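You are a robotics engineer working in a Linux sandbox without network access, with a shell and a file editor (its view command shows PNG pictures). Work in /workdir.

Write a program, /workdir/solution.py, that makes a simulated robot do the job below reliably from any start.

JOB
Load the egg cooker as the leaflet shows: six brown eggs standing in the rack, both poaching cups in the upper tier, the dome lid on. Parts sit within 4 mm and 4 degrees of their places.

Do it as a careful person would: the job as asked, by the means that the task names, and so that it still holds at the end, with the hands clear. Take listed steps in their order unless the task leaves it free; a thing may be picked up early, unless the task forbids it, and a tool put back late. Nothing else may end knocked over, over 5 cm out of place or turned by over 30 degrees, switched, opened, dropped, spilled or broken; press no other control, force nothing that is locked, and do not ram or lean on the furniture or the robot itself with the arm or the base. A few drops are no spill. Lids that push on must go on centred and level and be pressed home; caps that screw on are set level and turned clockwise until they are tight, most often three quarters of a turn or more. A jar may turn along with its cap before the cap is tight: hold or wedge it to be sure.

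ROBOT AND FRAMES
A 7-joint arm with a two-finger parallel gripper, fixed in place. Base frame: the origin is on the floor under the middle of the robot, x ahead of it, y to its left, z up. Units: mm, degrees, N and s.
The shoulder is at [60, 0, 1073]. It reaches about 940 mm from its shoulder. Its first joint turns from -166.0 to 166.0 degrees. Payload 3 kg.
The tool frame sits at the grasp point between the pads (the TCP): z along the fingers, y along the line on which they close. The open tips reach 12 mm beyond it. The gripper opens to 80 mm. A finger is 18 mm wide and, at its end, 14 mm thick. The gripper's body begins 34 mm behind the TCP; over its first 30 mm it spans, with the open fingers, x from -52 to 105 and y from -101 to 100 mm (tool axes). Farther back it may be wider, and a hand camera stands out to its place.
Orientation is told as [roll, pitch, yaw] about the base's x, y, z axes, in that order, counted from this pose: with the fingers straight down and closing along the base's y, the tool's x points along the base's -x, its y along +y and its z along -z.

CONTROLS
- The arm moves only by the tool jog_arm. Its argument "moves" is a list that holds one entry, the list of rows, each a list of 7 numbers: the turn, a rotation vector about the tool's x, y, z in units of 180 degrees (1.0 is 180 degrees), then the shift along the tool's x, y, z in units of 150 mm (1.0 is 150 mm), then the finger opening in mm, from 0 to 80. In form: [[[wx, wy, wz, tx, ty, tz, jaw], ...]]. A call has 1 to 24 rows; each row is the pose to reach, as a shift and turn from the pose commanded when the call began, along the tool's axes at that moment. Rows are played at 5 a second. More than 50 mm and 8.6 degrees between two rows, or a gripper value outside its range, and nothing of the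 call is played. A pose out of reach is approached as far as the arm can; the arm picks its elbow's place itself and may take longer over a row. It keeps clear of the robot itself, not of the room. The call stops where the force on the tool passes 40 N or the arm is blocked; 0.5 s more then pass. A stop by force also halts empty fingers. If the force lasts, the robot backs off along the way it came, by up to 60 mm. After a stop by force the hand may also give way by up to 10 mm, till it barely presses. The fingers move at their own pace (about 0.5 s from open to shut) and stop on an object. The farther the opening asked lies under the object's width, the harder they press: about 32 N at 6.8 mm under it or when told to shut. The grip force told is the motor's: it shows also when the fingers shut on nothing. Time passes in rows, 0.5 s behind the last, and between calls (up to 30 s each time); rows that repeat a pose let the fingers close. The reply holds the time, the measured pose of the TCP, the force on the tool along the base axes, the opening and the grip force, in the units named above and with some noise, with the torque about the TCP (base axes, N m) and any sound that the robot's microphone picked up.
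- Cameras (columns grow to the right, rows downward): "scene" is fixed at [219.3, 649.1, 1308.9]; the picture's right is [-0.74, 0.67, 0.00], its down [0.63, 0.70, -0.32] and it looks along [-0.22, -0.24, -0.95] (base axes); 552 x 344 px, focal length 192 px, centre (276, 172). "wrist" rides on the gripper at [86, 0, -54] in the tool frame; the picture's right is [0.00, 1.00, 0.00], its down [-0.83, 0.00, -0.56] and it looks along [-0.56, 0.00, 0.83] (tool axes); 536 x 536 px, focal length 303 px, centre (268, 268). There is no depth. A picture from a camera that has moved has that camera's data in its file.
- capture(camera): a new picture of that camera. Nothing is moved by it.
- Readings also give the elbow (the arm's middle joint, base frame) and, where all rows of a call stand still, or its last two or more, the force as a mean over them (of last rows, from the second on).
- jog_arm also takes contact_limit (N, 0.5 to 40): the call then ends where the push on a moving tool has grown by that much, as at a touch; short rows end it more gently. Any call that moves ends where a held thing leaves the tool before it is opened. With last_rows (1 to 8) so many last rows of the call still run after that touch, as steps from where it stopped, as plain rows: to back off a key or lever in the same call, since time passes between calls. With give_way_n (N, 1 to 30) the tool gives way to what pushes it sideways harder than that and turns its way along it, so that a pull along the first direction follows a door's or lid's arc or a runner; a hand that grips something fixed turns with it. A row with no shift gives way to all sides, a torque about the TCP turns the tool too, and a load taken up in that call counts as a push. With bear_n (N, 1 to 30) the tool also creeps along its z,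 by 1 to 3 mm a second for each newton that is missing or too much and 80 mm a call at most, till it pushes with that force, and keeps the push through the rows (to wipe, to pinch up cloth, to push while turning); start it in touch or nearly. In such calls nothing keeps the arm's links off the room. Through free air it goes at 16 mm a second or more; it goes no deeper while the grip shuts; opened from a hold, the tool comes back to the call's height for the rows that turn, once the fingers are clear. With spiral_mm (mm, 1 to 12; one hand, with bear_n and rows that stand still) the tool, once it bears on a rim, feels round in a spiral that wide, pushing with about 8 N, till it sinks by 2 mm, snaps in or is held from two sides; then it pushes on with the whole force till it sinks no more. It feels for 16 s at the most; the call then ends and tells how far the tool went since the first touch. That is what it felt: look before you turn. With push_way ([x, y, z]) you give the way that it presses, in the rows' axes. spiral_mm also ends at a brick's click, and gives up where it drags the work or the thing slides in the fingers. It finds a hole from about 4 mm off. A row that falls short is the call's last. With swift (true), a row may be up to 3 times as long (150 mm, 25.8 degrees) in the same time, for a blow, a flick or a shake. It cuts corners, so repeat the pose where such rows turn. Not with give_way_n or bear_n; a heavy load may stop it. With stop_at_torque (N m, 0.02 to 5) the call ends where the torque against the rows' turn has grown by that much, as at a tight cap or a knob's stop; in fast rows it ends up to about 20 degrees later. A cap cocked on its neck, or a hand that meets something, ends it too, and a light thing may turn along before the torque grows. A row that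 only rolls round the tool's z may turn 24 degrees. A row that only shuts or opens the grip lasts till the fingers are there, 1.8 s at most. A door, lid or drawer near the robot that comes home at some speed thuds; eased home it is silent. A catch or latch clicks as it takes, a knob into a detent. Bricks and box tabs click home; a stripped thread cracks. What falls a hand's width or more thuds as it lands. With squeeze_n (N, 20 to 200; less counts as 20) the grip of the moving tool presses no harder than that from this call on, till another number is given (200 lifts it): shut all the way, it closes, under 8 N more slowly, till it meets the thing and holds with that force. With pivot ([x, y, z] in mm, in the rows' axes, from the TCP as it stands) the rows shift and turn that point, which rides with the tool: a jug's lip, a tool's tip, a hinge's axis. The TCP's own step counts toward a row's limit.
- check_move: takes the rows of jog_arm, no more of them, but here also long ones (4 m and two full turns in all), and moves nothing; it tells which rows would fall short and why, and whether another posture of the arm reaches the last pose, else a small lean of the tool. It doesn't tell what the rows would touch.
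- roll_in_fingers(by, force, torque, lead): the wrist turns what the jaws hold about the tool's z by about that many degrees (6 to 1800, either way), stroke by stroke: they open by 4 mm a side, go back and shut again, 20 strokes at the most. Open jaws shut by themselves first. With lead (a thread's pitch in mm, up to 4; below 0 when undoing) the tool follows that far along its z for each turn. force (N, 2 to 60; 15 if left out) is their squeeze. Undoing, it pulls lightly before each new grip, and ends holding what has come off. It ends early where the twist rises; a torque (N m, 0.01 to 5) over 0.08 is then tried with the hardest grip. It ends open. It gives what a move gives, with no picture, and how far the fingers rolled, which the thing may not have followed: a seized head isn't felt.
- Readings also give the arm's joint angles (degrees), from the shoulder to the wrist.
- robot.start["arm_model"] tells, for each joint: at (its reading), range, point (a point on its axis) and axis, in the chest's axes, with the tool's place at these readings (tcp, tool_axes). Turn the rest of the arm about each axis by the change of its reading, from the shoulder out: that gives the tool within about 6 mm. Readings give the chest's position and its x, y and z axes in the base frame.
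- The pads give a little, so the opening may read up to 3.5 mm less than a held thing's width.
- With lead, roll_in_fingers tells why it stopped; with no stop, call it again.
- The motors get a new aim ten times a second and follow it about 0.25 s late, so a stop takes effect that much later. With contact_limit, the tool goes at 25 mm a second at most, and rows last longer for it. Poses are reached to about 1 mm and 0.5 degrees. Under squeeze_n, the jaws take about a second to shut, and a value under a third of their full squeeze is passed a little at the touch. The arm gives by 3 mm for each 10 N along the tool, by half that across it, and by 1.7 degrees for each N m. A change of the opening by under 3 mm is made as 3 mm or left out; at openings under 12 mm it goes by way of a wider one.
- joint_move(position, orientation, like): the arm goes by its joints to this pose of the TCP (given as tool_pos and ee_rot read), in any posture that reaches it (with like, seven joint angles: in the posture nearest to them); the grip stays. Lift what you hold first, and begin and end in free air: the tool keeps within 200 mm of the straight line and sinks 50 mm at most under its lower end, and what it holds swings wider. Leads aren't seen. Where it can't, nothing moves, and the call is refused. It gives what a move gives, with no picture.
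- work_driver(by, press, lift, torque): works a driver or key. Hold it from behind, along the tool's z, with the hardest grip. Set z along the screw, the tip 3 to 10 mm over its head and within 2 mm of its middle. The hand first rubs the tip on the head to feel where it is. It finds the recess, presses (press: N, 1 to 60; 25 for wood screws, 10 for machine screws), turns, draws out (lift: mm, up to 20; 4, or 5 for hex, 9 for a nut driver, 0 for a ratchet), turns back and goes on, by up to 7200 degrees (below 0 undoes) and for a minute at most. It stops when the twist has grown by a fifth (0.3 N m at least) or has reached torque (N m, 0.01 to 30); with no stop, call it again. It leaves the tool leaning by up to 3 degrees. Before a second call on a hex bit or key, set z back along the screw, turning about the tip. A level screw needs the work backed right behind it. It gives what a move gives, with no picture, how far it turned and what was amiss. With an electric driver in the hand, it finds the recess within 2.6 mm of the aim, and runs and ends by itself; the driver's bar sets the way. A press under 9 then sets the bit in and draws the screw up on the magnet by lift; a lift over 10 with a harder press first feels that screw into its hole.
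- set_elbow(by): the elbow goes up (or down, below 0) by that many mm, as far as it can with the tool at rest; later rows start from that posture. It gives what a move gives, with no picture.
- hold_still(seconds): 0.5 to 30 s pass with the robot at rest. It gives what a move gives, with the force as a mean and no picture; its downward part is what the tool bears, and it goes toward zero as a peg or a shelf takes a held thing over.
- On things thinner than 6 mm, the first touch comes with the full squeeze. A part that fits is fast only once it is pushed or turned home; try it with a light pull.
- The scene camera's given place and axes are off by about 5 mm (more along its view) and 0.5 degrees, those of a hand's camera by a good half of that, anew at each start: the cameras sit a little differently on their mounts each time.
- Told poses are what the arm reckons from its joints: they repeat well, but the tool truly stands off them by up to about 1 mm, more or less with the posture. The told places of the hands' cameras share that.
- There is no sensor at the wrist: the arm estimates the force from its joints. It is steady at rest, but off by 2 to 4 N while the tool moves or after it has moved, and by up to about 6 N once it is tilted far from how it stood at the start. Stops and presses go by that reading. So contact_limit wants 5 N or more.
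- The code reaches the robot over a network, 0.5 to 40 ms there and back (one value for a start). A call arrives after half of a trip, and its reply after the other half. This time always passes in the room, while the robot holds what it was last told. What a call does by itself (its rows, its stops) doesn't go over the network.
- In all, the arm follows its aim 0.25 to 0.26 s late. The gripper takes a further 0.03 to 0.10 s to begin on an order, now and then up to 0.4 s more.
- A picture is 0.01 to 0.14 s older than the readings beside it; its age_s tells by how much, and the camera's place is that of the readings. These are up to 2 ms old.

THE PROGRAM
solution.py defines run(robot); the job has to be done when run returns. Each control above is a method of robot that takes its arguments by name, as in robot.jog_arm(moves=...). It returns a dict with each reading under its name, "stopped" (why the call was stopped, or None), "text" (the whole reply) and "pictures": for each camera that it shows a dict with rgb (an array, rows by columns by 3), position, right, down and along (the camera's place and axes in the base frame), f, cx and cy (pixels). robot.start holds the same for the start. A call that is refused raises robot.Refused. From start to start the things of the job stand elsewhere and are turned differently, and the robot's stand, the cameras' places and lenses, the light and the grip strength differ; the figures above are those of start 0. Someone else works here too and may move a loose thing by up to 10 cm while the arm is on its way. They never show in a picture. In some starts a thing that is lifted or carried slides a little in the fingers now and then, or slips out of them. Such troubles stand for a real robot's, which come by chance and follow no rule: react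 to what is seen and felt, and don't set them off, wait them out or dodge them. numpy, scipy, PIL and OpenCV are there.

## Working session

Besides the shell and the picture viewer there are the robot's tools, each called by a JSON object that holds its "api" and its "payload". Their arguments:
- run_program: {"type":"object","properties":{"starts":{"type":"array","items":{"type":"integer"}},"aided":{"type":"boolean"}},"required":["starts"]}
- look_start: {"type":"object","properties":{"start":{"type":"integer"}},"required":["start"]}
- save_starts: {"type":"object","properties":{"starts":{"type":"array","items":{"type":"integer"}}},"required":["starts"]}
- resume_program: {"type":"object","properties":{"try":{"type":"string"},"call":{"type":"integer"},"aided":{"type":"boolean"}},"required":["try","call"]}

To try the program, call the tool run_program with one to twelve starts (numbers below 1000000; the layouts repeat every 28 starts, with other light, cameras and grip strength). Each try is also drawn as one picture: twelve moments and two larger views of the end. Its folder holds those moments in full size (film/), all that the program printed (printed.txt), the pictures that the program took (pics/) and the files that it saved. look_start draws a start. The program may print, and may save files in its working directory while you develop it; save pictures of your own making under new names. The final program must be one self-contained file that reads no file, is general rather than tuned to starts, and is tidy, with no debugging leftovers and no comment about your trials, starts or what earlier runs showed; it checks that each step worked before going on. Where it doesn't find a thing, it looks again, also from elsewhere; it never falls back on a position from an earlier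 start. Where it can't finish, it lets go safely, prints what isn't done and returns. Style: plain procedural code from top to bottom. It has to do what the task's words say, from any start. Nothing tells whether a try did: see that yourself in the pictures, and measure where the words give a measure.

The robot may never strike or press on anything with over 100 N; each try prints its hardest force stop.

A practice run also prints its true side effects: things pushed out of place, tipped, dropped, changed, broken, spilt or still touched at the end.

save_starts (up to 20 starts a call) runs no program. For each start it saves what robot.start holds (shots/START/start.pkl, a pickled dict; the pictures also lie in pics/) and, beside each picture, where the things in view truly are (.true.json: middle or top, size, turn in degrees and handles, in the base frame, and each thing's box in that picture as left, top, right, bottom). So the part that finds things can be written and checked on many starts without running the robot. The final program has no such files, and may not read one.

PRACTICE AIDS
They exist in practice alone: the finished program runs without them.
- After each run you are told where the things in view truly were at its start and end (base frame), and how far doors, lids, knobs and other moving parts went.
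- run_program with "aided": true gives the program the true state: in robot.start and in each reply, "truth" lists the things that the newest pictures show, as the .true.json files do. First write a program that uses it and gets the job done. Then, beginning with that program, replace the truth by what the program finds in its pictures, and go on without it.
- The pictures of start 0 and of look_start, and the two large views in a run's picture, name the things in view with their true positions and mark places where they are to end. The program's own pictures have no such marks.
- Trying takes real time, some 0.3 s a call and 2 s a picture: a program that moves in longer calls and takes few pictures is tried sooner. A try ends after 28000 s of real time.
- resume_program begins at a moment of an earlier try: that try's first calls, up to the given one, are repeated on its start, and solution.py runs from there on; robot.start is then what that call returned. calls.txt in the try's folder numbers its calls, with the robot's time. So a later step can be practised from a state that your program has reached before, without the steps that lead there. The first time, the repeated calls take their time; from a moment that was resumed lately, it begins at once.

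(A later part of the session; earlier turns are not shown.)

```bash
cd /workdir; tail -22 runs/015_start3/log.txt | cut -c1-170; for s in 3 4 5 6; do echo == $s; grep -E "MISFIT|STOP|SLIP|MOVED|PUTBACK|REFOUND|False" runs/015_start$s/log.txt | sed -E 's/\[[-0-9. ]+\] yaw [-0-9.]+ //; s/ yaw - / /' | cut -c8-150 | head -32; done
```

```text
1148.8 #192   lower 0.5 [0.2 0.5 0.5] [4.0, -0.9, 2.5] spin 181
1155.7 #193   support base False [378.0 590.6 739.8] yaw -44.3 tilt(-0.0 -0.0) ERR (-0.0 0.6 -0.2) yaw -0.3 truetilt 0 share 0.00
1157.1 #194   support base False [378.0 590.6 739.8] yaw -44.3 tilt(-0.0 -0.0) ERR (-0.0 0.6 -0.2) yaw -0.3 truetilt 0 share 0.00
1158.4 #195   support base False [378.0 590.6 739.8] yaw -44.3 tilt(-0.0 -0.0) ERR (-0.0 0.6 -0.2) yaw -0.3 truetilt 0 share 0.00
1169.7 #195   lower -0.1 [ 0.   0.2 -0.1] [1.3, 0.0, -0.1] spin 181
1173.3 #195 PUTBACK
1176.1 #196   support base True [378.0 590.4 739.8] yaw -44.3 tilt(0.0 -0.0) ERR (-0.0 0.4 -0.2) yaw -0.3 truetilt 0 share 1.00
1189.0 #200 lamp True [377.9 590.7 739.8] yaw -44.1 tilt(-0.0 -0.0) ERR (-0.1 0.7 -0.2) yaw -0.1 truetilt 0 share 0.84
1189.0 #200 REFOUND [377.9 590.7 739.8] yaw -44.1 tilt(-0.0 -0.0) ERR (-0.1 0.7 -0.2) yaw -0.1 truetilt 0
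1199.8 #202 study tier 0 (40, 34) [508.6 360.1 748.0] yaw 158.4 tilt(0.1 -0.2) ERR (-0.4 -0.1 0.5) yaw 0.4 truetilt 0 share 0.97 
1206.8 #202   lower 0.0 [-0.1 -0.1  0. ] [2.5, -0.9, 2.4] spin 181
1214.1 #203   support base False [377.9 590.7 739.8] yaw -44.1 tilt(-0.0 -0.0) ERR (-0.1 0.7 -0.2) yaw -0.1 truetilt 0 share 0.00
1215.2 #204   support base False [377.9 590.7 739.8] yaw -44.1 tilt(-0.0 -0.0) ERR (-0.1 0.7 -0.2) yaw -0.1 truetilt 0 share 0.00
1216.8 #205   support base False [377.9 590.7 739.8] yaw -44.1 tilt(-0.0 -0.0) ERR (-0.1 0.7 -0.2) yaw -0.1 truetilt 0 share 0.00
1224.3 #205   lower 0.1 [0.1 0.6 0.1] [2.8, -0.4, 1.5] spin 181
1227.5 #205 PUTBACK
1230.2 #206   support base True [377.6 590.2 739.8] yaw -44.1 tilt(-0.0 -0.0) ERR (-0.4 0.2 -0.3) yaw -0.1 truetilt 0 share 0.97
1241.2 #209 lamp False [378.0 590.8 739.8] yaw -44.1 tilt(0.0 0.0) ERR (-0.0 0.8 -0.4) yaw -0.1 truetilt 0 share 0.32
1245.6 #210   support base False [377.3 590.1 739.8] yaw -44.1 tilt(-0.0 -0.0) ERR (-0.7 0.1 -0.9) yaw -0.1 truetilt 0 share 0.50
1249.6 #211   support base False [377.2 590.0 739.8] yaw -44.1 tilt(-0.0 -0.0) ERR (-0.8 0.0 -2.2) yaw -0.1 truetilt 0 share 0.10
1257.2 #212   support base False [377.5 590.3 739.8] yaw -44.1 tilt(-0.0 -0.0) ERR (-0.5 0.3 -5.9) yaw -0.1 truetilt 0 share 0.00
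1259.5 #212 end cpu 83
== 3
#16 study rack 0 (60, 34) tilt(-0.1 0.0) ERR (-0.5 0.4 0.8) yaw 0.6 truetilt 0 share 0.76 MISFIT 0.8 0.1
#25 study egg 0 (15, 0) tilt(1.1 0.3) ERR (0.3 -0.1 -0.5) truetilt 2 share 0.94 MISFIT 1.3 1.1
#34 study egg 60 (275, 0) tilt(-0.2 0.1) ERR (0.2 0.1 -0.4) truetilt 1 share 0.91 MISFIT 0.8 0.2
#43 study egg 120 (335, 0) tilt(-1.4 2.1) ERR (0.0 0.4 -0.3) truetilt 3 share 0.82 MISFIT 0.6 2.5
#51 study egg 120 (340, 12) tilt(11.0 -3.9) ERR (0.0 0.5 -0.7) truetilt 11 share 0.93 MISFIT 2.3 11.7
#58 study egg 120 (335, 0) tilt(0.6 0.6) ERR (-0.1 -0.2 -0.1) truetilt 0 share 0.86 MISFIT 0.4 0.9
#67 study egg 180 (210, 0) tilt(0.7 -2.1) ERR (-0.1 0.6 -0.2) truetilt 1 share 0.95 MISFIT 0.5 2.3
#78 study egg 240 (270, 0) tilt(2.8 0.1) ERR (-0.1 -0.1 -0.2) truetilt 3 share 0.90 MISFIT 0.5 2.8
#85 study egg 240 (270, 0) tilt(1.0 0.0) ERR (-0.4 -0.0 -0.4) truetilt 1 share 0.97 MISFIT 0.8 1.0
#94 study egg 300 (200, 0) tilt(1.9 0.5) ERR (0.2 -0.1 -0.3) truetilt 2 share 0.96 MISFIT 0.5 1.9
#100 inspect rack 0 tilt(-0.0 -0.1) ERR (-0.1 -0.2 0.5) yaw 0.3 truetilt 0 MISFIT 1.1 1.4
#100 inspect egg 0 tilt(0.1 0.2) ERR (-0.8 -0.0 -0.4) truetilt 1 MISFIT 0.5 0.3
#100 inspect egg 300 tilt(1.4 0.3) ERR (0.3 0.1 -0.4) truetilt 2 MISFIT 0.6 1.5
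#100 inspect egg 60 tilt(0.3 0.5) ERR (0.0 -0.3 -0.4) truetilt 1 MISFIT 0.5 0.6
#100 inspect egg 120 tilt(1.3 1.1) ERR (-0.2 -0.0 -0.5) truetilt 1 MISFIT 0.5 1.7
#100 inspect egg 180 tilt(0.2 -0.5) ERR (-0.5 -0.1 -0.4) truetilt 0 MISFIT 0.5 0.6
#100 inspect egg 240 tilt(0.7 0.3) ERR (-0.2 0.1 -0.3) truetilt 1 MISFIT 0.5 0.7
#103   support base False tilt(-0.0 0.0) ERR (0.4 0.8 -0.2) yaw -0.3 truetilt 0 share 0.00
#104   support base False tilt(-0.0 0.0) ERR (0.4 0.8 -0.2) yaw -0.3 truetilt 0 share 0.00
#105   support base False tilt(-0.0 0.0) ERR (0.4 0.8 -0.2) yaw -0.3 truetilt 0 share 0.00
#105 PUTBACK
#110 REFOUND tilt(-0.0 -0.0) ERR (-0.1 0.7 -0.2) yaw -0.3 truetilt 0
#113   support base False tilt(-0.0 -0.0) ERR (-0.1 0.7 -0.2) yaw -0.3 truetilt 0 share 0.00
#114   support base False tilt(-0.0 -0.0) ERR (-0.1 0.7 -0.2) yaw -0.3 truetilt 0 share 0.00
#115   support base False tilt(-0.0 -0.0) ERR (-0.1 0.7 -0.2) yaw -0.3 truetilt 0 share 0.00
#115 PUTBACK
#120 REFOUND tilt(-0.0 -0.0) ERR (-0.0 0.6 -0.2) yaw -0.3 truetilt 0
#123   support base False tilt(-0.0 -0.0) ERR (-0.0 0.6 -0.2) yaw -0.3 truetilt 0 share 0.00
#124   support base False tilt(-0.0 -0.0) ERR (-0.0 0.6 -0.2) yaw -0.3 truetilt 0 share 0.00
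#125   support base False tilt(-0.0 -0.0) ERR (-0.0 0.6 -0.2) yaw -0.3 truetilt 0 share 0.00
#125 PUTBACK
#130 REFOUND tilt(-0.0 -0.0) ERR (0.1 0.6 -0.2) yaw -0.4 truetilt 0
== 4
#19 study rack 0 (60, 34) tilt(-0.1 -0.0) ERR (0.1 0.2 0.0) yaw 0.1 truetilt 0 share 0.74 MISFIT 0.5 0.1
#28 study egg 0 (195, 0) tilt(1.2 -0.0) ERR (-0.3 0.0 -0.4) truetilt 1 share 0.69 MISFIT 0.3 1.2
#37 study egg 60 (275, 0) tilt(1.0 0.0) ERR (0.1 -0.1 -0.2) truetilt 0 share 0.83 MISFIT 0.6 1.0
#51 study egg 120 (330, 0) tilt(0.1 2.5) ERR (0.0 -0.5 -0.3) truetilt 2 share 0.88 MISFIT 1.0 2.5
#58 study egg 120 (335, 0) tilt(2.6 0.2) ERR (-0.0 -0.4 -0.3) truetilt 2 share 0.75 MISFIT 0.5 2.6
#65 study egg 120 (330, 0) tilt(2.2 1.1) ERR (-0.3 0.0 -0.3) truetilt 1 share 0.84 MISFIT 0.3 2.5
#74 study egg 180 (210, 0) tilt(0.1 -0.4) ERR (-0.5 -0.1 -0.3) truetilt 1 share 0.86 MISFIT 0.5 0.4
#83 study egg 240 (275, 0) tilt(-0.0 -0.4) ERR (0.2 -0.1 -0.1) truetilt 0 share 0.93 MISFIT 0.5 0.4
#92 study egg 300 (240, 0) tilt(-4.8 -6.2) ERR (0.5 -0.3 -0.4) truetilt 7 share 0.87 MISFIT 0.8 7.8
#99 study egg 300 (205, 0) tilt(0.4 -1.5) ERR (0.2 -0.5 -0.2) truetilt 1 share 0.68 MISFIT 0.6 1.5
#105 inspect rack 0 tilt(0.1 0.1) ERR (-0.4 -0.5 0.1) yaw -0.4 truetilt 0 MISFIT 1.6 0.5
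#105 inspect egg 0 tilt(-0.7 0.6) ERR (-0.2 -0.1 -0.4) truetilt 1 MISFIT 0.4 0.9
#105 inspect egg 240 tilt(1.0 -0.5) ERR (-0.2 -0.5 -0.3) truetilt 1 MISFIT 0.3 1.1
#105 inspect egg 120 tilt(2.4 0.6) ERR (0.5 -0.6 -0.3) truetilt 2 MISFIT 0.4 2.5
#105 inspect egg 300 tilt(-0.7 -1.3) ERR (0.0 -0.3 -0.2) truetilt 1 MISFIT 0.3 1.5
#105 inspect egg 180 tilt(1.6 -0.3) ERR (0.3 -0.6 -0.5) truetilt 1 MISFIT 0.2 1.6
#105 inspect egg 60 tilt(1.8 2.1) ERR (-0.4 -0.4 -0.4) truetilt 2 MISFIT 0.2 2.8
#108   support base False tilt(-0.0 0.0) ERR (0.6 -0.9 -0.3) yaw 0.0 truetilt 0 share 0.00
#109   support base False tilt(-0.0 0.0) ERR (0.6 -0.9 -0.3) yaw 0.0 truetilt 0 share 0.00
#110   support base False tilt(-0.0 0.0) ERR (0.6 -0.9 -0.3) yaw 0.0 truetilt 0 share 0.00
#110 PUTBACK
#115 REFOUND tilt(-0.0 0.0) ERR (0.5 -0.9 -0.3) yaw -0.0 truetilt 0
#118   support base False tilt(-0.0 0.0) ERR (0.5 -0.9 -0.3) yaw -0.0 truetilt 0 share 0.00
#119   support base False tilt(-0.0 0.0) ERR (0.5 -0.9 -0.3) yaw -0.0 truetilt 0 share 0.00
#120   support base False tilt(-0.0 0.0) ERR (0.5 -0.9 -0.3) yaw -0.0 truetilt 0 share 0.00
#120 PUTBACK
#125 REFOUND tilt(-0.0 0.0) ERR (0.6 -0.6 -0.3) yaw -0.1 truetilt 0
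#128   support base False tilt(-0.0 0.0) ERR (0.6 -0.6 -0.3) yaw -0.1 truetilt 0 share 0.00
#129   support base False tilt(-0.0 0.0) ERR (0.6 -0.6 -0.3) yaw -0.1 truetilt 0 share 0.00
#130   support base False tilt(-0.0 0.0) ERR (0.6 -0.6 -0.3) yaw -0.1 truetilt 0 share 0.00
#130 PUTBACK
#135 REFOUND tilt(-0.0 0.0) ERR (0.4 -0.8 -0.3) yaw 0.1 truetilt 0
== 5
#16 study rack 0 (60, 34) tilt(0.0 -0.1) ERR (0.4 -0.2 0.7) yaw -0.3 truetilt 0 share 0.74 MISFIT 0.2 0.4
#25 study egg 0 (15, 0) tilt(-0.3 0.3) ERR (-0.1 0.3 0.2) truetilt 1 share 0.97 MISFIT 0.4 0.4
#34 study egg 60 (275, 0) tilt(1.0 1.1) ERR (-0.3 0.5 0.4) truetilt 1 share 0.85 MISFIT 0.9 1.4
#43 study egg 120 (335, 0) tilt(0.5 1.3) ERR (-0.3 0.2 0.5) truetilt 1 share 0.87 MISFIT 0.9 1.4
#52 study egg 180 (210, 0) tilt(-0.9 1.3) ERR (0.4 -0.4 0.1) truetilt 3 share 0.92 MISFIT 0.7 1.6
#54 SLIPPED in take [123.5, 792.7, 787.4] 54.4
#63 study egg 240 (270, 0) tilt(2.5 -0.2) ERR (0.2 0.4 0.3) truetilt 2 share 0.94 MISFIT 0.3 2.5
#70 study egg 240 (270, 0) tilt(1.4 0.2) ERR (-0.2 -0.2 0.4) truetilt 2 share 0.95 MISFIT 0.4 1.4
#79 study egg 300 (245, 0) tilt(-0.8 -1.4) ERR (0.4 0.7 0.4) truetilt 2 share 0.87 MISFIT 0.3 1.6
#85 inspect rack 0 tilt(-0.0 0.1) ERR (-0.0 0.0 0.9) yaw 0.5 truetilt 0 MISFIT 1.1 0.6
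#85 inspect egg 0 tilt(-2.2 0.8) ERR (-0.1 0.1 0.2) truetilt 2 MISFIT 0.5 2.4
#85 inspect egg 240 tilt(1.6 0.7) ERR (0.1 0.1 0.4) truetilt 2 MISFIT 0.3 1.7
#85 inspect egg 60 tilt(0.3 0.1) ERR (-0.1 -0.1 0.2) truetilt 1 MISFIT 0.2 0.3
#85 inspect egg 180 tilt(0.5 1.3) ERR (0.5 0.2 0.3) truetilt 2 MISFIT 0.3 1.4
#85 inspect egg 300 tilt(-2.1 -0.7) ERR (0.4 0.8 0.5) truetilt 2 MISFIT 0.2 2.3
#85 inspect egg 120 tilt(1.2 1.5) ERR (-0.4 0.1 0.2) truetilt 2 MISFIT 0.2 1.9
#88   support base False tilt(-0.0 0.0) ERR (0.6 -0.1 0.3) yaw 0.1 truetilt 0 share 0.00
#89   support base False tilt(-0.0 0.0) ERR (0.6 -0.1 0.3) yaw 0.1 truetilt 0 share 0.00
#90   support base False tilt(-0.0 0.0) ERR (0.6 -0.1 0.3) yaw 0.1 truetilt 0 share 0.00
#90 PUTBACK
#95 REFOUND tilt(0.0 0.0) ERR (0.6 -0.0 0.3) yaw 0.1 truetilt 0
#98   support base False tilt(0.0 0.0) ERR (0.6 -0.0 0.3) yaw 0.1 truetilt 0 share 0.00
#99   support base False tilt(0.0 0.0) ERR (0.6 -0.0 0.3) yaw 0.1 truetilt 0 share 0.00
#100   support base False tilt(0.0 0.0) ERR (0.6 -0.0 0.3) yaw 0.1 truetilt 0 share 0.00
#100 PUTBACK
#105 REFOUND tilt(0.0 0.0) ERR (0.6 -0.3 0.3) yaw -0.2 truetilt 0
#108   support base False tilt(0.0 0.0) ERR (0.6 -0.3 0.3) yaw -0.2 truetilt 0 share 0.00
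#109   support base False tilt(0.0 0.0) ERR (0.6 -0.3 0.3) yaw -0.2 truetilt 0 share 0.00
#110   support base False tilt(0.0 0.0) ERR (0.6 -0.3 0.3) yaw -0.2 truetilt 0 share 0.00
#110 PUTBACK
#115 REFOUND tilt(0.0 0.0) ERR (0.5 -0.4 0.3) yaw -0.1 truetilt 0
#118   support base False tilt(0.0 0.0) ERR (0.5 -0.4 0.3) yaw -0.1 truetilt 0 share 0.00
== 6
#16 study rack 0 (65, 34) tilt(-0.1 -0.1) ERR (0.2 0.0 0.9) yaw -0.4 truetilt 0 share 0.80 MISFIT 0.7 0.2
#25 study egg 0 (200, 0) tilt(0.9 -0.0) ERR (0.1 -0.0 0.1) truetilt 1 share 0.77 MISFIT 0.5 0.9
#34 study egg 60 (275, 0) tilt(0.5 0.4) ERR (0.1 0.2 -0.1) truetilt 1 share 0.86 MISFIT 1.0 0.7
#44 study egg 120 (340, 12) tilt(11.7 -3.1) ERR (0.6 0.1 -0.2) truetilt 12 share 0.91 MISFIT 2.2 12.1
#51 study egg 120 (335, 0) tilt(0.9 0.4) ERR (0.8 0.0 0.1) truetilt 0 share 0.94 MISFIT 0.6 1.0
#60 study egg 180 (215, 0) tilt(0.6 -0.7) ERR (-0.1 -0.5 -0.0) truetilt 1 share 0.90 MISFIT 0.3 0.9
#69 study egg 240 (275, 0) tilt(1.9 -1.0) ERR (0.1 0.0 -0.2) truetilt 2 share 0.84 MISFIT 0.6 2.2
#78 study egg 300 (245, 0) tilt(-3.8 -2.7) ERR (0.6 -0.3 0.1) truetilt 4 share 0.81 MISFIT 0.5 4.6
#87 study egg 300 (205, 0) tilt(-0.3 -4.4) ERR (0.2 0.4 0.0) truetilt 4 share 0.92 MISFIT 2.2 4.4
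#94 study egg 300 (205, 0) tilt(1.1 -3.7) ERR (0.2 -0.1 0.2) truetilt 2 share 0.98 MISFIT 0.1 3.9
#102 study egg 300 (200, 12) tilt(-4.5 -7.0) ERR (0.7 0.3 0.5) truetilt 7 share 0.90 MISFIT 3.3 8.3
#112 study egg 300 (205, 0) tilt(4.8 -6.1) ERR (-0.2 -0.6 0.2) truetilt 7 share 0.91 MISFIT 0.6 7.8
#119 study egg 300 (205, 0) tilt(1.8 -2.0) ERR (0.6 -0.2 0.0) truetilt 1 share 0.95 MISFIT 0.4 2.6
#130 study egg 120 (245, 0) tilt(3.0 1.9) ERR (0.9 0.5 0.2) truetilt 3 share 0.88 MISFIT 0.3 3.5
#138 study egg 120 (245, 0) tilt(2.4 6.1) ERR (-0.0 0.0 -0.0) truetilt 6 share 0.90 MISFIT 0.9 6.5
#146 study egg 120 (250, 0) tilt(1.9 4.2) ERR (0.9 -0.2 0.2) truetilt 4 share 0.90 MISFIT 0.8 4.6
#154 study egg 120 (245, 0) tilt(1.4 4.6) ERR (0.6 -0.3 0.5) truetilt 5 share 0.90 MISFIT 0.6 4.8
#161 study egg 120 (250, 0) tilt(-0.2 0.7) ERR (0.7 -0.3 0.1) truetilt 1 share 0.89 MISFIT 0.5 0.7
#167 inspect rack 0 tilt(-0.2 -0.0) ERR (-0.0 -0.5 0.7) yaw 0.2 truetilt 0 MISFIT 3.2 0.5
#167 inspect egg 0 tilt(-1.5 0.5) ERR (0.4 0.0 0.1) truetilt 2 MISFIT 0.4 1.6
#167 inspect egg 240 tilt(2.1 -1.1) ERR (0.7 -0.2 0.0) truetilt 2 MISFIT 0.2 2.4
#167 inspect egg 300 tilt(1.0 -0.4) ERR (0.1 0.1 -0.1) truetilt 1 MISFIT 0.3 1.1
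#167 inspect egg 60 tilt(0.9 1.1) ERR (0.7 0.1 0.1) truetilt 1 MISFIT 0.2 1.4
#167 inspect egg 120 tilt(-0.3 -0.6) ERR (0.8 -0.4 0.3) truetilt 1 MISFIT 0.3 0.7
#167 inspect egg 180 tilt(1.3 -0.9) ERR (0.4 0.0 0.1) truetilt 1 MISFIT 0.2 1.6
#170   support base False tilt(-0.0 0.0) ERR (0.7 -1.2 0.2) yaw -0.3 truetilt 0 share 0.00
#171   support base False tilt(-0.0 0.0) ERR (0.7 -1.2 0.2) yaw -0.3 truetilt 0 share 0.00
#172   support base False tilt(-0.0 0.0) ERR (0.7 -1.2 0.2) yaw -0.3 truetilt 0 share 0.00
#172 PUTBACK
#177 REFOUND tilt(0.0 -0.0) ERR (0.3 0.3 0.2) yaw -0.2 truetilt 0
#180   support base False tilt(0.0 -0.0) ERR (0.3 0.3 0.2) yaw -0.2 truetilt 0 share 0.00
#181   support base False tilt(0.0 -0.0) ERR (0.3 0.3 0.2) yaw -0.2 truetilt 0 share 0.00
```

```bash
cd /workdir; cat dev/build.sh; cat dev/p1_head.py dev/p2_vision.py
```

```text
#!/bin/bash
cd /workdir; cat dev/p[1-9]_*.py > solution.py
[ "$1" = final ] || cat dev/tail.py >> solution.py
python -c "import ast;ast.parse(open('solution.py').read())" && wc -l solution.py
"""Load the egg cooker as its leaflet shows: rack, six eggs, upper tier, two cups, lid.

Units are mm, degrees and N. A pose is a pair (point, axes) in the base frame; a part's
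origin is the middle of its foot, an egg's is its middle. Parts are found by laying their
known outlines on the pictures of the hand's camera, which is first calibrated on the cooker.
"""
from collections import namedtuple
from types import SimpleNamespace

import cv2
import numpy as np
from scipy.ndimage import map_coordinates, maximum_filter, uniform_filter1d
from scipy.optimize import least_squares, linear_sum_assignment
from scipy.spatial.transform import Rotation

UP = np.array([0.0, 0.0, 1.0])
UPRIGHT = np.eye(3)
HAND_DOWN = np.diag([-1.0, 1.0, -1.0])
CAMERA_PLACE = np.array([86.2, 0.0, -54.2])
CAMERA_AXES = np.array([[0, 1, 0], [-0.8271, 0, -0.5621], [-0.5621, 0, 0.8271]]).T
GAMMA = 2.2  # a pixel's value to this power is the light that fell on it

# Round edges of the parts: distance from the axis, bearing, radius, height, whether it is the
# upper edge of its wall, and +1 for a rim or -1 for a hole.
EDGES = {
    "base": [(0, 0, 94.7, 60, True, 1), (0, 0, 74.9, 43.8, True, -1)],
    "rack": [(0, 0, 79.9, 4, True, 1)]
    + [(52, a, 16.2, 3.8, True, -1) for a in range(0, 360, 60)]
    + [(r, a, 3.7, 3.9, True, -1) for r in (24, 68) for a in range(30, 360, 60)],
    "tier": [(0, 0, 87.9, 70, True, 1)]
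    + [(44, a, 25.7, 69.8, True, -1) for a in (0, 180)]
    + [(r, a + b, 3.1, 69.7, True, -1) for a in (90, 270)
       for r, b in ((40, 0), (62, 0), (56.5, 22.9), (56.5, -22.9))],
    "cup": [(0, 0, 29.1, 28.6, True, 1), (0, 0, 28.7, 14.5, False, 1)],
    "knob": [(0, 0, 15.6, 78.7, True, 1), (0, 0, 13.5, 58, False, 1)],
}
EDGES["lid"] = EDGES["knob"] + [(0, 0, 88.5, 3.6, True, 1), (0, 0, 88.3, 0, False, 1),
                                (0, 0, 84, 4.6, True, -1), (0, 0, 84.8, 0, False, -1)]
# The egg's radius and height from its tip down to its blunt end.
EGG_PROFILE = np.array([(20.7 * np.sin(a) * (1 - 0.135 * np.cos(a)), 28.2 * np.cos(a))
                        for a in np.linspace(0, np.pi, 300)])
# The bulk of the parts as stacks of flat rings: height, inner radius, outer radius.
BULK = {
    "base": [(60, 88, 95), (52, 81.5, 95)],
    "rack": [(3, 0, 80)] + [(z, 0, 6) for z in range(11, 52, 8)],
    "tier": [(z, 86, 88) for z in (20, 40)] + [(68, 0, 88), (78, 84, 86)]
    + [(z, 0, 6) for z in range(75, 108, 8)],
    "cup": [(z, 0, 29) for z in (15, 22, 29)],
    "lid": [(30, 0, 88), (50, 0, 75), (58, 0, 50), (82, 0, 16)],
    "egg": [(z, 0, r) for r, z in EGG_PROFILE[12::24]],
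}
REPEAT = {"rack": 60, "tier": 180}  # the turn after which a part looks the same
COUNT = {"rack": 1, "egg": 6, "tier": 1, "cup": 2, "lid": 1}
# The share of a part's outline that has to lie on edges for the part to count as seen.
SURE = {"base": 0.55, "rack": 0.5, "tier": 0.5, "cup": 0.5, "egg": 0.5, "lid": 0.3}
# How a part is handled: height of the grip over its origin, leans of the hand to choose from,
# opening outside and inside the cooker, width between the pads, squeeze, how far short of its
# seat and how high over it the cooker is checked, the height from which it is lowered, and how
# far the arm goes on after the touch, to press it home.
Grip = namedtuple("Grip", "height leans wide narrow width squeeze outlook hover press")
GRIPS = {
    "rack": Grip(33, (34, 42, 50), 50, 40, 11.5, 40, (0, 28), 28, 1),
    "egg": Grip(1, (0, 12, 24), 54, 47, 39.7, 20, (0, 70), 25, 2.5),
    "tier": Grip(93, (34, 42), 50, 40, 11.5, 60, (110, 60), 60, 2),
    "cup": Grip(30, (0, 12, 24), 76, 68, 57, 20, (0, 70), 35, 1.5),
    "lid": Grip(75, (25, 35, 45), 60, 60, 31, 60, (0, 50), 50, 4),
}
# Where a part belongs: on what, how far from its axis, how high over its origin.
SEATS = {"rack": ("base", 0, 44), "egg": ("rack", 52, 23), "tier": ("base", 0, 52),
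         "cup": ("tier", 44, 54), "lid": ("tier", 0, 70)}

state = SimpleNamespace()


class Slipped(Exception):
    """The part is not between the fingers."""


class Stuck(Exception):
    """The job can't be carried on."""


# ---------------------------------------------------------------- geometry

def turn(vector):
    return Rotation.from_rotvec(vector, degrees=True).as_matrix()


def turn_of(axes):
    return Rotation.from_matrix(axes).as_rotvec(degrees=True)


def yawed(angle):
    return turn(UP * angle)


def heading(angle):
    angle = np.radians(angle)
    return np.stack([np.cos(angle), np.sin(angle), 0 * angle], -1)


def bearing(vector):
    return np.degrees(np.arctan2(vector[1], vector[0]))


def wrapped(angle, period=360):
    return (angle + period / 2) % period - period / 2


def apart(a, b):
    return np.hypot(a[0] - b[0], a[1] - b[1])


def at_height(point, z):
    return np.array([point[0], point[1], z])


def raised(pose, height):
    return pose[0] + height * UP, pose[1]


def yaw_of(axes):
    return bearing((axes[0, 0] + axes[1, 1], axes[1, 0] - axes[0, 1]))


def tilt_of(axes):
    """The shortest turn that takes the upright to the z axis, as a rotation vector."""
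    return unit(np.cross(UP, axes[:, 2])) * np.degrees(np.arccos(np.clip(axes[2, 2], -1, 1)))


def joined(a, b):
    return a[0] + a[1] @ b[0], a[1] @ b[1]


def inverse(pose):
    return -pose[1].T @ pose[0], pose[1].T


def unit(vectors):
    return vectors / (np.linalg.norm(vectors, axis=-1, keepdims=True) + 1e-9)


# ---------------------------------------------------------------- pictures

def make_shot(picture, tool=None, gap=None):
    """A picture with its camera; the hand's camera comes with the tool's pose and opening."""
    place = np.array(picture["position"], float)
    axes = np.array([picture["right"], picture["down"], picture["along"]], float).T
    if tool is not None:
        place = tool[0] + axes @ CAMERA_AXES.T @ CAMERA_PLACE
    light = cv2.GaussianBlur(picture["rgb"].astype(np.float32) ** GAMMA, (0, 0), 0.6)
    shot = SimpleNamespace(rgb=light ** (1 / GAMMA), told=(place, axes), focal=picture["f"],
                           centre=np.array([picture["cx"], picture["cy"]]) - 0.5, tool=tool)
    shot.clear = np.zeros(shot.rgb.shape[:2], np.uint8)
    shot.clear[3:-3, 3:-3] = 1
    if tool is not None:
        hide_hand(shot, gap)
    return shot


def hide_hand(shot, gap):
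    """Strike the fingers and the gripper's body out of a picture of the hand's camera."""
    blocks = [[(x, side * (gap / 2 + y), z) for x in (-10, 10) for y, z in section]
              for side in (-1, 1)
              for section in ([(-1.5, 13), (16, 13), (16, -7), (-1.5, -7)],
                              [(6, -2), (17, -2), (29, -20), (29, -45), (6, -45)])]
    blocks.append([(9, y, z) for y in (-90, 90) for z in (-32, -60)])
    place, axes = joined((CAMERA_PLACE, CAMERA_AXES), mount())
    for block in blocks:
        seen = (np.array(block) - place) @ axes
        corners = seen[:, :2] / seen[:, 2:] * shot.focal + shot.centre
        cv2.fillConvexPoly(shot.clear, cv2.convexHull(corners.astype(np.int32)), 0)


def mount():
    """How the hand's camera truly sits, relative to its told pose."""
    return state.mount[:3], turn(state.mount[3:])


def camera(shot):
    return shot.told if shot.tool is None else joined(shot.told, mount())


def project(shot, points):
    eye, axes = camera(shot)
    seen = (points - eye) @ axes
    return seen[..., :2] / np.maximum(seen[..., 2:], 1) * shot.focal + shot.centre


def ground_point(shot, pixel, z):
    """Where the ray through a pixel is at height z."""
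    eye, axes = camera(shot)
    ray = axes @ np.append((pixel - shot.centre) / shot.focal, 1)
    return eye + ray * (z - eye[2]) / min(ray[2], -0.1)


def sample(image, pixels):
    if image.ndim == 3:
        return np.stack([sample(image[..., k], pixels) for k in range(3)], -1)
    return map_coordinates(image, [pixels[..., 1], pixels[..., 0]], order=1, mode="nearest")


def tone(kind, rgb):
    """A measure that is higher on the part than around it, in light and in shadow."""
    red, green, blue = np.moveaxis(rgb, -1, 0)
    if kind in ("base", "knob", "lid"):
        return (green - red) / (green + red + 20) * (3 if kind == "lid" else 1)
    if kind in ("rack", "tier"):
        return 0.5 * np.log(rgb.min(-1) + 15)
    return (red - blue) / (red + blue + 20)


# ---------------------------------------------------------------- outlines and their fit

def egg_point(normals):
    """The points of the egg's shell that have these normals."""
    flat = np.linalg.norm(normals[:, :2], axis=1)
    radius, height = EGG_PROFILE[(np.c_[flat, normals[:, 2]] @ EGG_PROFILE.T).argmax(1)].T
    return np.c_[unit(normals[:, :2]) * radius[:, None], height]


def outline(kind, pose, eye, holes=True):
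    """Points of a part's outline seen from the eye, and the way out of the part at each."""
    eye = pose[1].T @ (eye - pose[0])
    if kind == "egg":
        toward = unit(eye)
        side = unit(np.cross(toward, (0.3, 0.1, 0.9)))
        around = heading(np.arange(0, 360, 3)) @ np.array([side, np.cross(toward, side), toward])
        normals = around
        for _ in range(3):
            sine = (egg_point(normals) * normals).sum(1, keepdims=True) / np.linalg.norm(eye)
            sine = np.minimum(sine, 0.9)
            normals = around * np.sqrt(1 - sine ** 2) + toward * sine
        return egg_point(normals), normals
    points, normals = [], []
    for offset, direction, radius, height, upper, side in EDGES[kind]:
        if offset and not holes:
            continue
        radial = heading(np.linspace(0, 360, int(10 + 1.6 * radius), endpoint=False))
        ring = offset * heading(direction) + radius * radial + height * UP
        wall_shows = side * (radial * unit(eye - ring)).sum(1)
        keep = (wall_shows < (0.3 if kind == "base" and side < 0 else 0.12)) == upper
        across = unit(np.cross(ring - eye, np.cross(UP, radial)))
        across *= np.sign((across * radial).sum(1, keepdims=True)) * side
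        points.append(ring[keep])
        normals.append(across[keep])
    return np.vstack(points), np.vstack(normals)


def hidden(thing, shot, points):
    """Which of a thing's points other things hide; an egg doesn't show against an egg either."""
    eye = camera(shot)[0]
    covered = np.zeros(len(points), bool)
    if thing.kind == "egg" and thing is not state.held:  # its foot is in the holder or the rack
        covered = points[:, 2] < thing.pose[0][2] - 16
    for other in state.things:
        if other is thing or other.kind == "lid" or (other.kind == thing.kind and not thing.known):
            continue
        place, axes = joined(shot.tool, state.grip) if other is state.held else other.pose
        start, ways = (eye - place) @ axes, (points - eye) @ axes
        depth = 3 if other.kind == thing.kind else 1
        for height, inner, outer in BULK[other.kind]:
            share = (height - start[2]) / (ways[:, 2] - 1e-6)
            radius = np.linalg.norm(start[:2] + share[:, None] * ways[:, :2], axis=1)
            covered |= (share > 0) & (share < depth) & (radius > inner - 0.5) & (radius < outer + 1.5)
    return covered


def match_edges(thing, pose, shot, reach):
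    """For each outline point in view: the picture's edge within reach (px) across the outline."""
    eye, axes = camera(shot)
    points, normals = outline(thing.kind, pose, eye)
    placed = pose[0] + points @ pose[1].T
    pixels = project(shot, placed)
    shown = (sample(shot.clear, pixels) > 0.5) & ~hidden(thing, shot, placed)
    points, pixels = points[shown], pixels[shown]
    across = unit((normals[shown] @ pose[1].T @ axes)[:, :2])
    steps = np.arange(-reach - 2.5, reach + 2.6, 0.25)
    colours = sample(shot.rgb, pixels[:, None] + steps[:, None] * across[:, None])
    if thing.kind == "lid" and len(points):  # its foot ring is faint behind the glass
        colours = uniform_filter1d(colours, 5, axis=0)
    level, steps = tone(thing.kind, colours), steps[4:-4]
    drop = level[:, :-8] - level[:, 8:]
    best = (drop * (np.abs(steps) <= reach) * (1 - 0.3 * np.abs(steps) / reach)).argmax(1)
    change = np.linalg.norm(colours[:, 2:-6] ** GAMMA - colours[:, 6:-2] ** GAMMA, axis=-1)
    change *= np.abs(steps - steps[best, None]) <= 1.5
    weight = np.maximum(change - 0.5 * change.max(1, keepdims=True), 0) + 1e-9
    found = drop[np.arange(len(best)), best] > 0.035
    edges = pixels + across * ((weight * steps).sum(1) / weight.sum(1))[:, None]
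    return SimpleNamespace(shot=shot, points=points[found], edges=edges[found],
                           across=across[found], shown=len(points))


def fit(thing, shots, slack=(10, 10, 5, 2, 2, 5), reach=6, pose=None, frame=UPRIGHT, calibrate=False):
    """Lay a thing's outline on the pictures' edges, starting from its pose or the one given.

    slack tells how far the pose may be off (shift and turn, in the frame's axes) and reach how
    far an edge is sought (px). With calibrate the mount of the hand's camera is fitted too.
    Returns the pose and the share of the outline in view that lies on an edge, in the worst picture.
    """
    pose = pose or thing.pose
    slack = np.r_[slack, 0.3, (4, 4, 8, 0.5, 0.5, 0.5) if calibrate else ()]
    slack[5] = slack[5] if thing.kind in REPEAT else 0.01
    change = np.zeros(len(slack))

    def changed(values):
        if calibrate:
            state.mount = values[7:].copy()
        return pose[0] + frame @ values[:3], turn(frame @ values[3:6]) @ pose[1]

    def misses(values):
        point, axes = changed(values)
        return [((project(m.shot, point + m.points @ axes.T) - m.edges) * m.across).sum(1) + values[6]
                for m in matches]

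    for width in (reach, reach, reach * 0.6, 3, 2, 2):
        matches = [match_edges(thing, changed(change), shot, max(width, 2)) for shot in shots]
        if sum(len(m.points) for m in matches) < 15:
            return pose, 0.0
        for _ in range(2):
            weight = 0.4 / np.hypot(max(width / 5, 0.4), np.concatenate(misses(change)))
            change = least_squares(lambda v: np.r_[np.concatenate(misses(v)) * weight, v / slack],
                                   change, x_scale=slack, max_nfev=3).x
    shares = [(np.abs(miss) < 1).sum() / max(m.shown, 25) for m, miss in zip(matches, misses(change))]
    return changed(change), min(shares)
```

```bash
cd /workdir; cat dev/p3_find.py dev/p4_move.py
```

```text
# ---------------------------------------------------------------- finding things

def new_thing(kind, pose, known=False):
    """slot is the bearing of its seat on the part under it, once it has been put there."""
    return SimpleNamespace(kind=kind, pose=pose, known=known, slot=None)


def the(kind):
    return next(thing for thing in state.things if thing.kind == kind)


def loose(kind):
    return [thing for thing in state.things if thing.kind == kind and thing.slot is None]


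def seated(kind):
    return [thing for thing in state.things if thing.kind == kind and thing.slot is not None]


def slopes(kind, shot, blur):
    """The rise of a kind's tone to the right and downward, and where the picture is clear."""
    level = cv2.GaussianBlur(tone(kind, shot.rgb), (0, 0), blur)
    down, right = np.gradient(level * blur)
    return np.dstack([right, down, shot.clear])


def edge_scores(kind, shot, slope, points, axes, holes):
    """How well a part's outline lies on edges if it stands at each of these nearby points."""
    eye, view = camera(shot)
    rim, normals = outline(kind, (points.mean(0), axes), eye, holes)
    every = 1 if holes else max(len(rim) // 40, 1)
    across = unit((normals[::every] @ axes.T @ view)[:, :2])
    pixels = project(shot, points[:, None] + rim[::every] @ axes.T)
    pixels = np.rint(np.clip(pixels, 0, np.array(slope.shape[1::-1]) - 1)).astype(int)
    seen = slope[pixels[..., 1], pixels[..., 0]]
    drop = np.tanh(-(seen[..., :2] * across).sum(-1) / 0.04) * seen[..., 2]
    return drop.sum(1) / np.maximum(seen[..., 2].sum(1), 0.7 * len(across))


def candidates(kind, shot, centre, radius, most):
    """The likeliest upright poses of a part within a radius of the centre, at its height."""
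    kind = "knob" if kind == "lid" else kind
    pixel = np.linalg.norm(camera(shot)[0] - centre) / shot.focal
    step = max(2.5 * pixel, 2.0)
    slope = slopes(kind, shot, 0.7 * step / pixel)
    offsets = np.arange(-radius, radius + step, step)
    grid = centre + np.dstack(np.meshgrid(offsets, offsets, 0))
    scores = np.zeros(grid.shape[:2])
    for i in range(0, len(offsets), 24):
        for j in range(0, len(offsets), 24):
            tile = grid[i:i + 24, j:j + 24]
            scores[i:i + 24, j:j + 24] = edge_scores(
                kind, shot, slope, tile.reshape(-1, 3), UPRIGHT, False).reshape(tile.shape[:2])
    peaks = (scores == maximum_filter(scores, int(30 / step))) & (scores > 0.25)
    poses = []
    for point in grid[peaks][np.argsort(-scores[peaks])[:most]]:
        yaw = max(range(0, REPEAT.get(kind, 1), 3),
                  key=lambda a: edge_scores(kind, shot, slope, point[None], yawed(a), True)[0])
        poses.append((point, yawed(yaw)))
    return poses


def right_colour(kind, pose, shot):
    """Eggs are brown, cups yellow and the lid's knob is teal; the others go by their shape."""
    if kind not in ("egg", "cup", "lid"):
        return True
    height = {"egg": 3, "cup": 24, "lid": 75}[kind]
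    spots = pose[0] + height * pose[1][:, 2] + 10 * heading(np.arange(0, 360, 20))
    red, green, blue = np.median(sample(shot.rgb, project(shot, spots)), 0)
    if kind == "lid":
        return green > 1.1 * red
    hue = (green - blue) / max(red - blue, 1)
    return red > 1.3 * blue and (0.555 < hue < 1 if kind == "cup" else 0.15 < hue < 0.555)


def find(kind, shot, centre, radius):
    """The poses of all parts of a kind that show near the centre, the clearest first."""
    found = []
    for pose in candidates(kind, shot, centre, radius, COUNT.get(kind, 1) + 4):
        if right_colour(kind, pose, shot):
            slack = (10, 10, 10, 2, 2, 5) if kind in REPEAT else (10, 10, 1, 0.3, 0.3, 1)
            found.append(fit(new_thing(kind, pose), [shot], slack))
    poses = []
    for pose, share in sorted(found, key=lambda result: -result[1]):
        if share > SURE[kind] and all(apart(pose[0], other[0]) > 35 for other in poses):
            poses.append(pose)
    return poses


def note_places(kind, poses):
    """Give the loose things of a kind the nearest of these poses; return those that got one."""
    poses = [pose for pose in poses if all(apart(pose[0], t.pose[0]) > 25 for t in seated(kind))]
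    things, noted = loose(kind), []
    costs = np.array([[apart(t.pose[0], pose[0]) ** 2 for pose in poses] for t in things])
    pairs = dict(zip(*linear_sum_assignment(costs.reshape(len(things), len(poses)))[::-1]))
    for k, pose in enumerate(poses):
        if k in pairs:
            things[pairs[k]].pose = pose
            noted.append(things[pairs[k]])
        elif len(seated(kind)) + len(loose(kind)) < COUNT[kind]:
            state.things.append(new_thing(kind, pose, known=True))
            noted.append(state.things[-1])
    return noted


def best_fit(thing, shots, starts, slack, reach, frame=UPRIGHT):
    """Fit from one starting pose after the other, till the outline lies well."""
    best = (thing.pose, 0.0)
    for pose in starts:
        best = max(best, fit(thing, shots, slack, reach, pose, frame), key=lambda result: result[1])
        if best[1] > SURE[thing.kind] + 0.25:
            break
    return best


def spot_base(shot):
    """The cooker's base in a picture, at whatever height it stands, and how well it fits."""
    teal = (tone("base", shot.rgb) > 0.12) & (shot.clear > 0)
    boxes = cv2.connectedComponentsWithStats(teal.astype(np.uint8))[2][1:]
    best = (None, 0.0)
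    for left, top, width, height, _ in sorted(boxes, key=lambda box: -box[4])[:3]:
        for drop in 150 * 1.1 ** np.arange(18):
            z = camera(shot)[0][2] - drop
            centre = ground_point(shot, np.array([left + width / 2, top + height / 2]), z) - 60 * UP
            size = 190 * shot.focal / np.linalg.norm(centre - camera(shot)[0])
            if 0.6 < max(width, height) / size < 1.7:
                for pose in candidates("base", shot, centre, 60, 1):
                    result = fit(new_thing("base", pose), [shot], (30, 30, 30, 0.3, 0.3, 1))
                    best = max(best, result, key=lambda r: r[1])
    return best


def lamp_bearing(shot, base):
    """The bearing of the orange lamp on the base's wall, or None if it doesn't show."""
    angles = np.arange(0, 360, 0.25)
    wall = base + 93 * heading(angles)
    pixels = project(shot, wall + np.arange(18, 37)[:, None, None] * UP)
    shows = (heading(angles) * unit(camera(shot)[0] - wall)).sum(1) > 0.35
    orange = uniform_filter1d(-tone("base", sample(shot.rgb, pixels)), 5, axis=0)
    middle = uniform_filter1d(orange, 24, mode="wrap")
    contrast = middle - np.maximum(np.roll(middle, 40, 1), np.roll(middle, -40, 1))
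    contrast *= shows & (sample(shot.clear, pixels) > 0.5) & (middle > 0.05)
    row, column = np.unravel_index(contrast.argmax(), contrast.shape)
    if contrast[row, column] < 0.2:
        return None
    near = np.arange(-32, 33)
    profile = orange[row].take(column + near, mode="wrap")
    weight = np.clip(profile - middle[row, column] + 0.7 * contrast[row, column],
                     0, 0.4 * contrast[row, column])
    return angles[column] + 0.25 * (weight @ near) / weight.sum()


# ---------------------------------------------------------------- moving

def tool_pose():
    turned = Rotation.from_euler("xyz", state.reading["ee_rot"], degrees=True).as_matrix()
    return np.array(state.reading["tool_pos"], float), turned @ HAND_DOWN


def azimuth(point):
    return bearing(point - state.shoulder)


def hand_axes(outward, lean, spin):
    """Fingers leaning toward a bearing; at a spin of 180 the camera is on that side."""
    return yawed(outward) @ turn((0, -lean, 0)) @ yawed(spin) @ HAND_DOWN


def lean_and_spin(pose):
    """The hand's lean as a rotation vector, and its spin counted from the way out of the arm."""
    lean = tilt_of(pose[1] @ HAND_DOWN)
    yaw = yaw_of(turn(-lean) @ pose[1] @ HAND_DOWN)
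    return lean, wrapped(yaw - azimuth(pose[0]) - 47) + 47


def reachable(pose):
    wrist = pose[0] - 207 * pose[1][:, 2] - state.shoulder
    along = wrist @ pose[1][:, 2]
    stretch = np.hypot(along, np.linalg.norm(wrist - along * pose[1][:, 2]) - 88)
    return stretch < 714 and -105 < lean_and_spin(pose)[1] < 200


def hand_points(opening):
    """Points on the fingers and on the front of the gripper's body, in the tool's frame."""
    fingers = [(x, side * (opening / 2 + y), z) for side in (-1, 1) for x in (-9, 0, 9)
               for y, z in ((0, 12), (7, 12), (14.5, 12), (0, -4), (14.5, -4), (20.5, -12), (26.5, -20))]
    body = [(x, y, -34) for x in (-40, 0, 50, 100) for y in range(-100, 101, 25)]
    return np.array(fingers + body)


def rings(but):
    """The rings of all things but one: x, y, height, inner radius, outer radius."""
    return np.array([(*(thing.pose[0] + height * thing.pose[1][:, 2]), inner, outer)
                     for thing in state.things if thing is not but
                     for height, inner, outer in BULK[thing.kind]]).reshape(-1, 5)


def safe_level(start, goal):
    """The height at which the hand and its load clear everything between two poses."""
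    near = rings(state.held)
    way = (goal[0] - start[0])[:2]
    share = np.clip((near[:, :2] - start[0][:2]) @ way / (way @ way + 1), 0, 1)
    off = np.linalg.norm(start[0][:2] + share[:, None] * way - near[:, :2], axis=1)
    top = near[off < near[:, 4] + 150, 2].max(initial=state.table + 60)
    hang = max(-(hand_points(80) @ axes[2]).min() for axes in (start[1], goal[1]))
    if state.held:
        hang = max(hang, -(start[1] @ state.grip[0])[2] + (28 if state.held.kind == "egg" else 0))
    return top + hang + 16


def line(start, goal, step=40):
    """Poses from start to goal in steps that a row can take, within the wrist's range."""
    (lean_a, spin_a), (lean_b, spin_b) = lean_and_spin(start), lean_and_spin(goal)
    yaw_a, yaw_b = spin_a + azimuth(start[0]), spin_b + azimuth(goal[0])
    turning = np.hypot(yaw_b - yaw_a, np.linalg.norm(lean_b - lean_a))
    count = int(max(np.linalg.norm(goal[0] - start[0]) / step, turning / 6.5)) + 1
    return [(start[0] + s * (goal[0] - start[0]),
             turn(lean_a + s * (lean_b - lean_a)) @ yawed(yaw_a + s * (yaw_b - yaw_a)) @ HAND_DOWN)
            for s in np.arange(1, count + 1) / count]


def follow(poses, **options):
    """Play the poses as rows. Returns True if a touch or a force ended the move.

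    Rows count from the pose last commanded, which isn't told: state.aim reckons it, and is drawn
    a little toward the measured pose after each call.
    """
    for first in range(0, len(poses), 20):
        chunk = poses[first:first + 20]
        steps = [joined(inverse(state.aim), pose) for pose in chunk]
        rows = [[*map(float, turn_of(axes) / 180), *map(float, shift / 150), float(state.jaw)]
                for shift, axes in steps]
        state.reading = state.robot.jog_arm(moves=[rows], **options)
        stopped = state.reading["stopped"]
        shift, axes = joined(inverse(chunk[-1]), tool_pose())
        trust = 1 if stopped or np.linalg.norm(shift) > 3 else 0.3
        state.aim = joined(chunk[-1], (trust * shift, turn(trust * turn_of(axes))))
        if state.held and state.reading["finger_gap"] < GRIPS[state.held.kind].width - 7:
            raise Slipped
        if stopped:
            return True
    return False


def travel(goal):
    """Go to a pose, over everything that stands on the way, and come to rest there."""
    for _ in range(3):
        corners = [state.aim, goal]
        turning = np.linalg.norm(turn_of(goal[1] @ state.aim[1].T))
        if apart(state.aim[0], goal[0]) > 8 or turning > 10:
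            level = safe_level(state.aim, goal)
            corners[1:1] = [raised(pose, level - pose[0][2]) for pose in corners if pose[0][2] < level]
        poses = []
        for start, end in zip(corners, corners[1:]):
            poses += line(start, end) + [end]
        if follow(poses + [goal]):
            follow(line(state.aim, raised(state.aim, 40), 10))
        elif np.linalg.norm(tool_pose()[0] - goal[0]) < 4:
            return
    raise Stuck("the hand can't get to where it should be")


def lower(goal, beyond, force):
    """Come straight down on a pose till something is touched; returns the height left over it.

    The arm lands a little differently each time, so the last bit starts from a well centred stop.
    """
    near, top = raised(goal, 5), (at_height(goal[0], state.aim[0][2]), goal[1])
    for _ in range(5):
        follow(line(state.aim, top))
        if follow(line(top, near, 5) + [near], contact_limit=force):
            return tool_pose()[0][2] - goal[0][2]
        if apart(tool_pose()[0], goal[0]) < 0.45:
            break
        top = raised(goal, 14)
    end = raised(goal, -beyond)
    follow(line(near, end, 2.5) + [end, end], contact_limit=force)
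    return tool_pose()[0][2] - goal[0][2]


def set_fingers(opening, **options):
    state.jaw = opening
    follow([state.aim] * (4 if opening else 6), **options)


def rise(height):
    start = raised(state.aim, 15)
    follow(line(state.aim, start, 5) + line(start, raised(state.aim, height), 20))


def snap():
    picture = state.robot.capture(camera="wrist")["pictures"]["wrist"]
    return make_shot(picture, tool_pose(), state.reading["finger_gap"])


def look_from(pose):
    """A picture from this pose of the hand, or from as near to it as the arm gets."""
    for _ in range(30):
        if not reachable(pose):
            pose = pose[0] - 10 * heading(azimuth(pose[0])), pose[1]
    travel(pose)
    return snap()


def look_at(point, distance, axes):
    return look_from((point - axes @ (distance * CAMERA_AXES[:, 2] + CAMERA_PLACE), axes))
```

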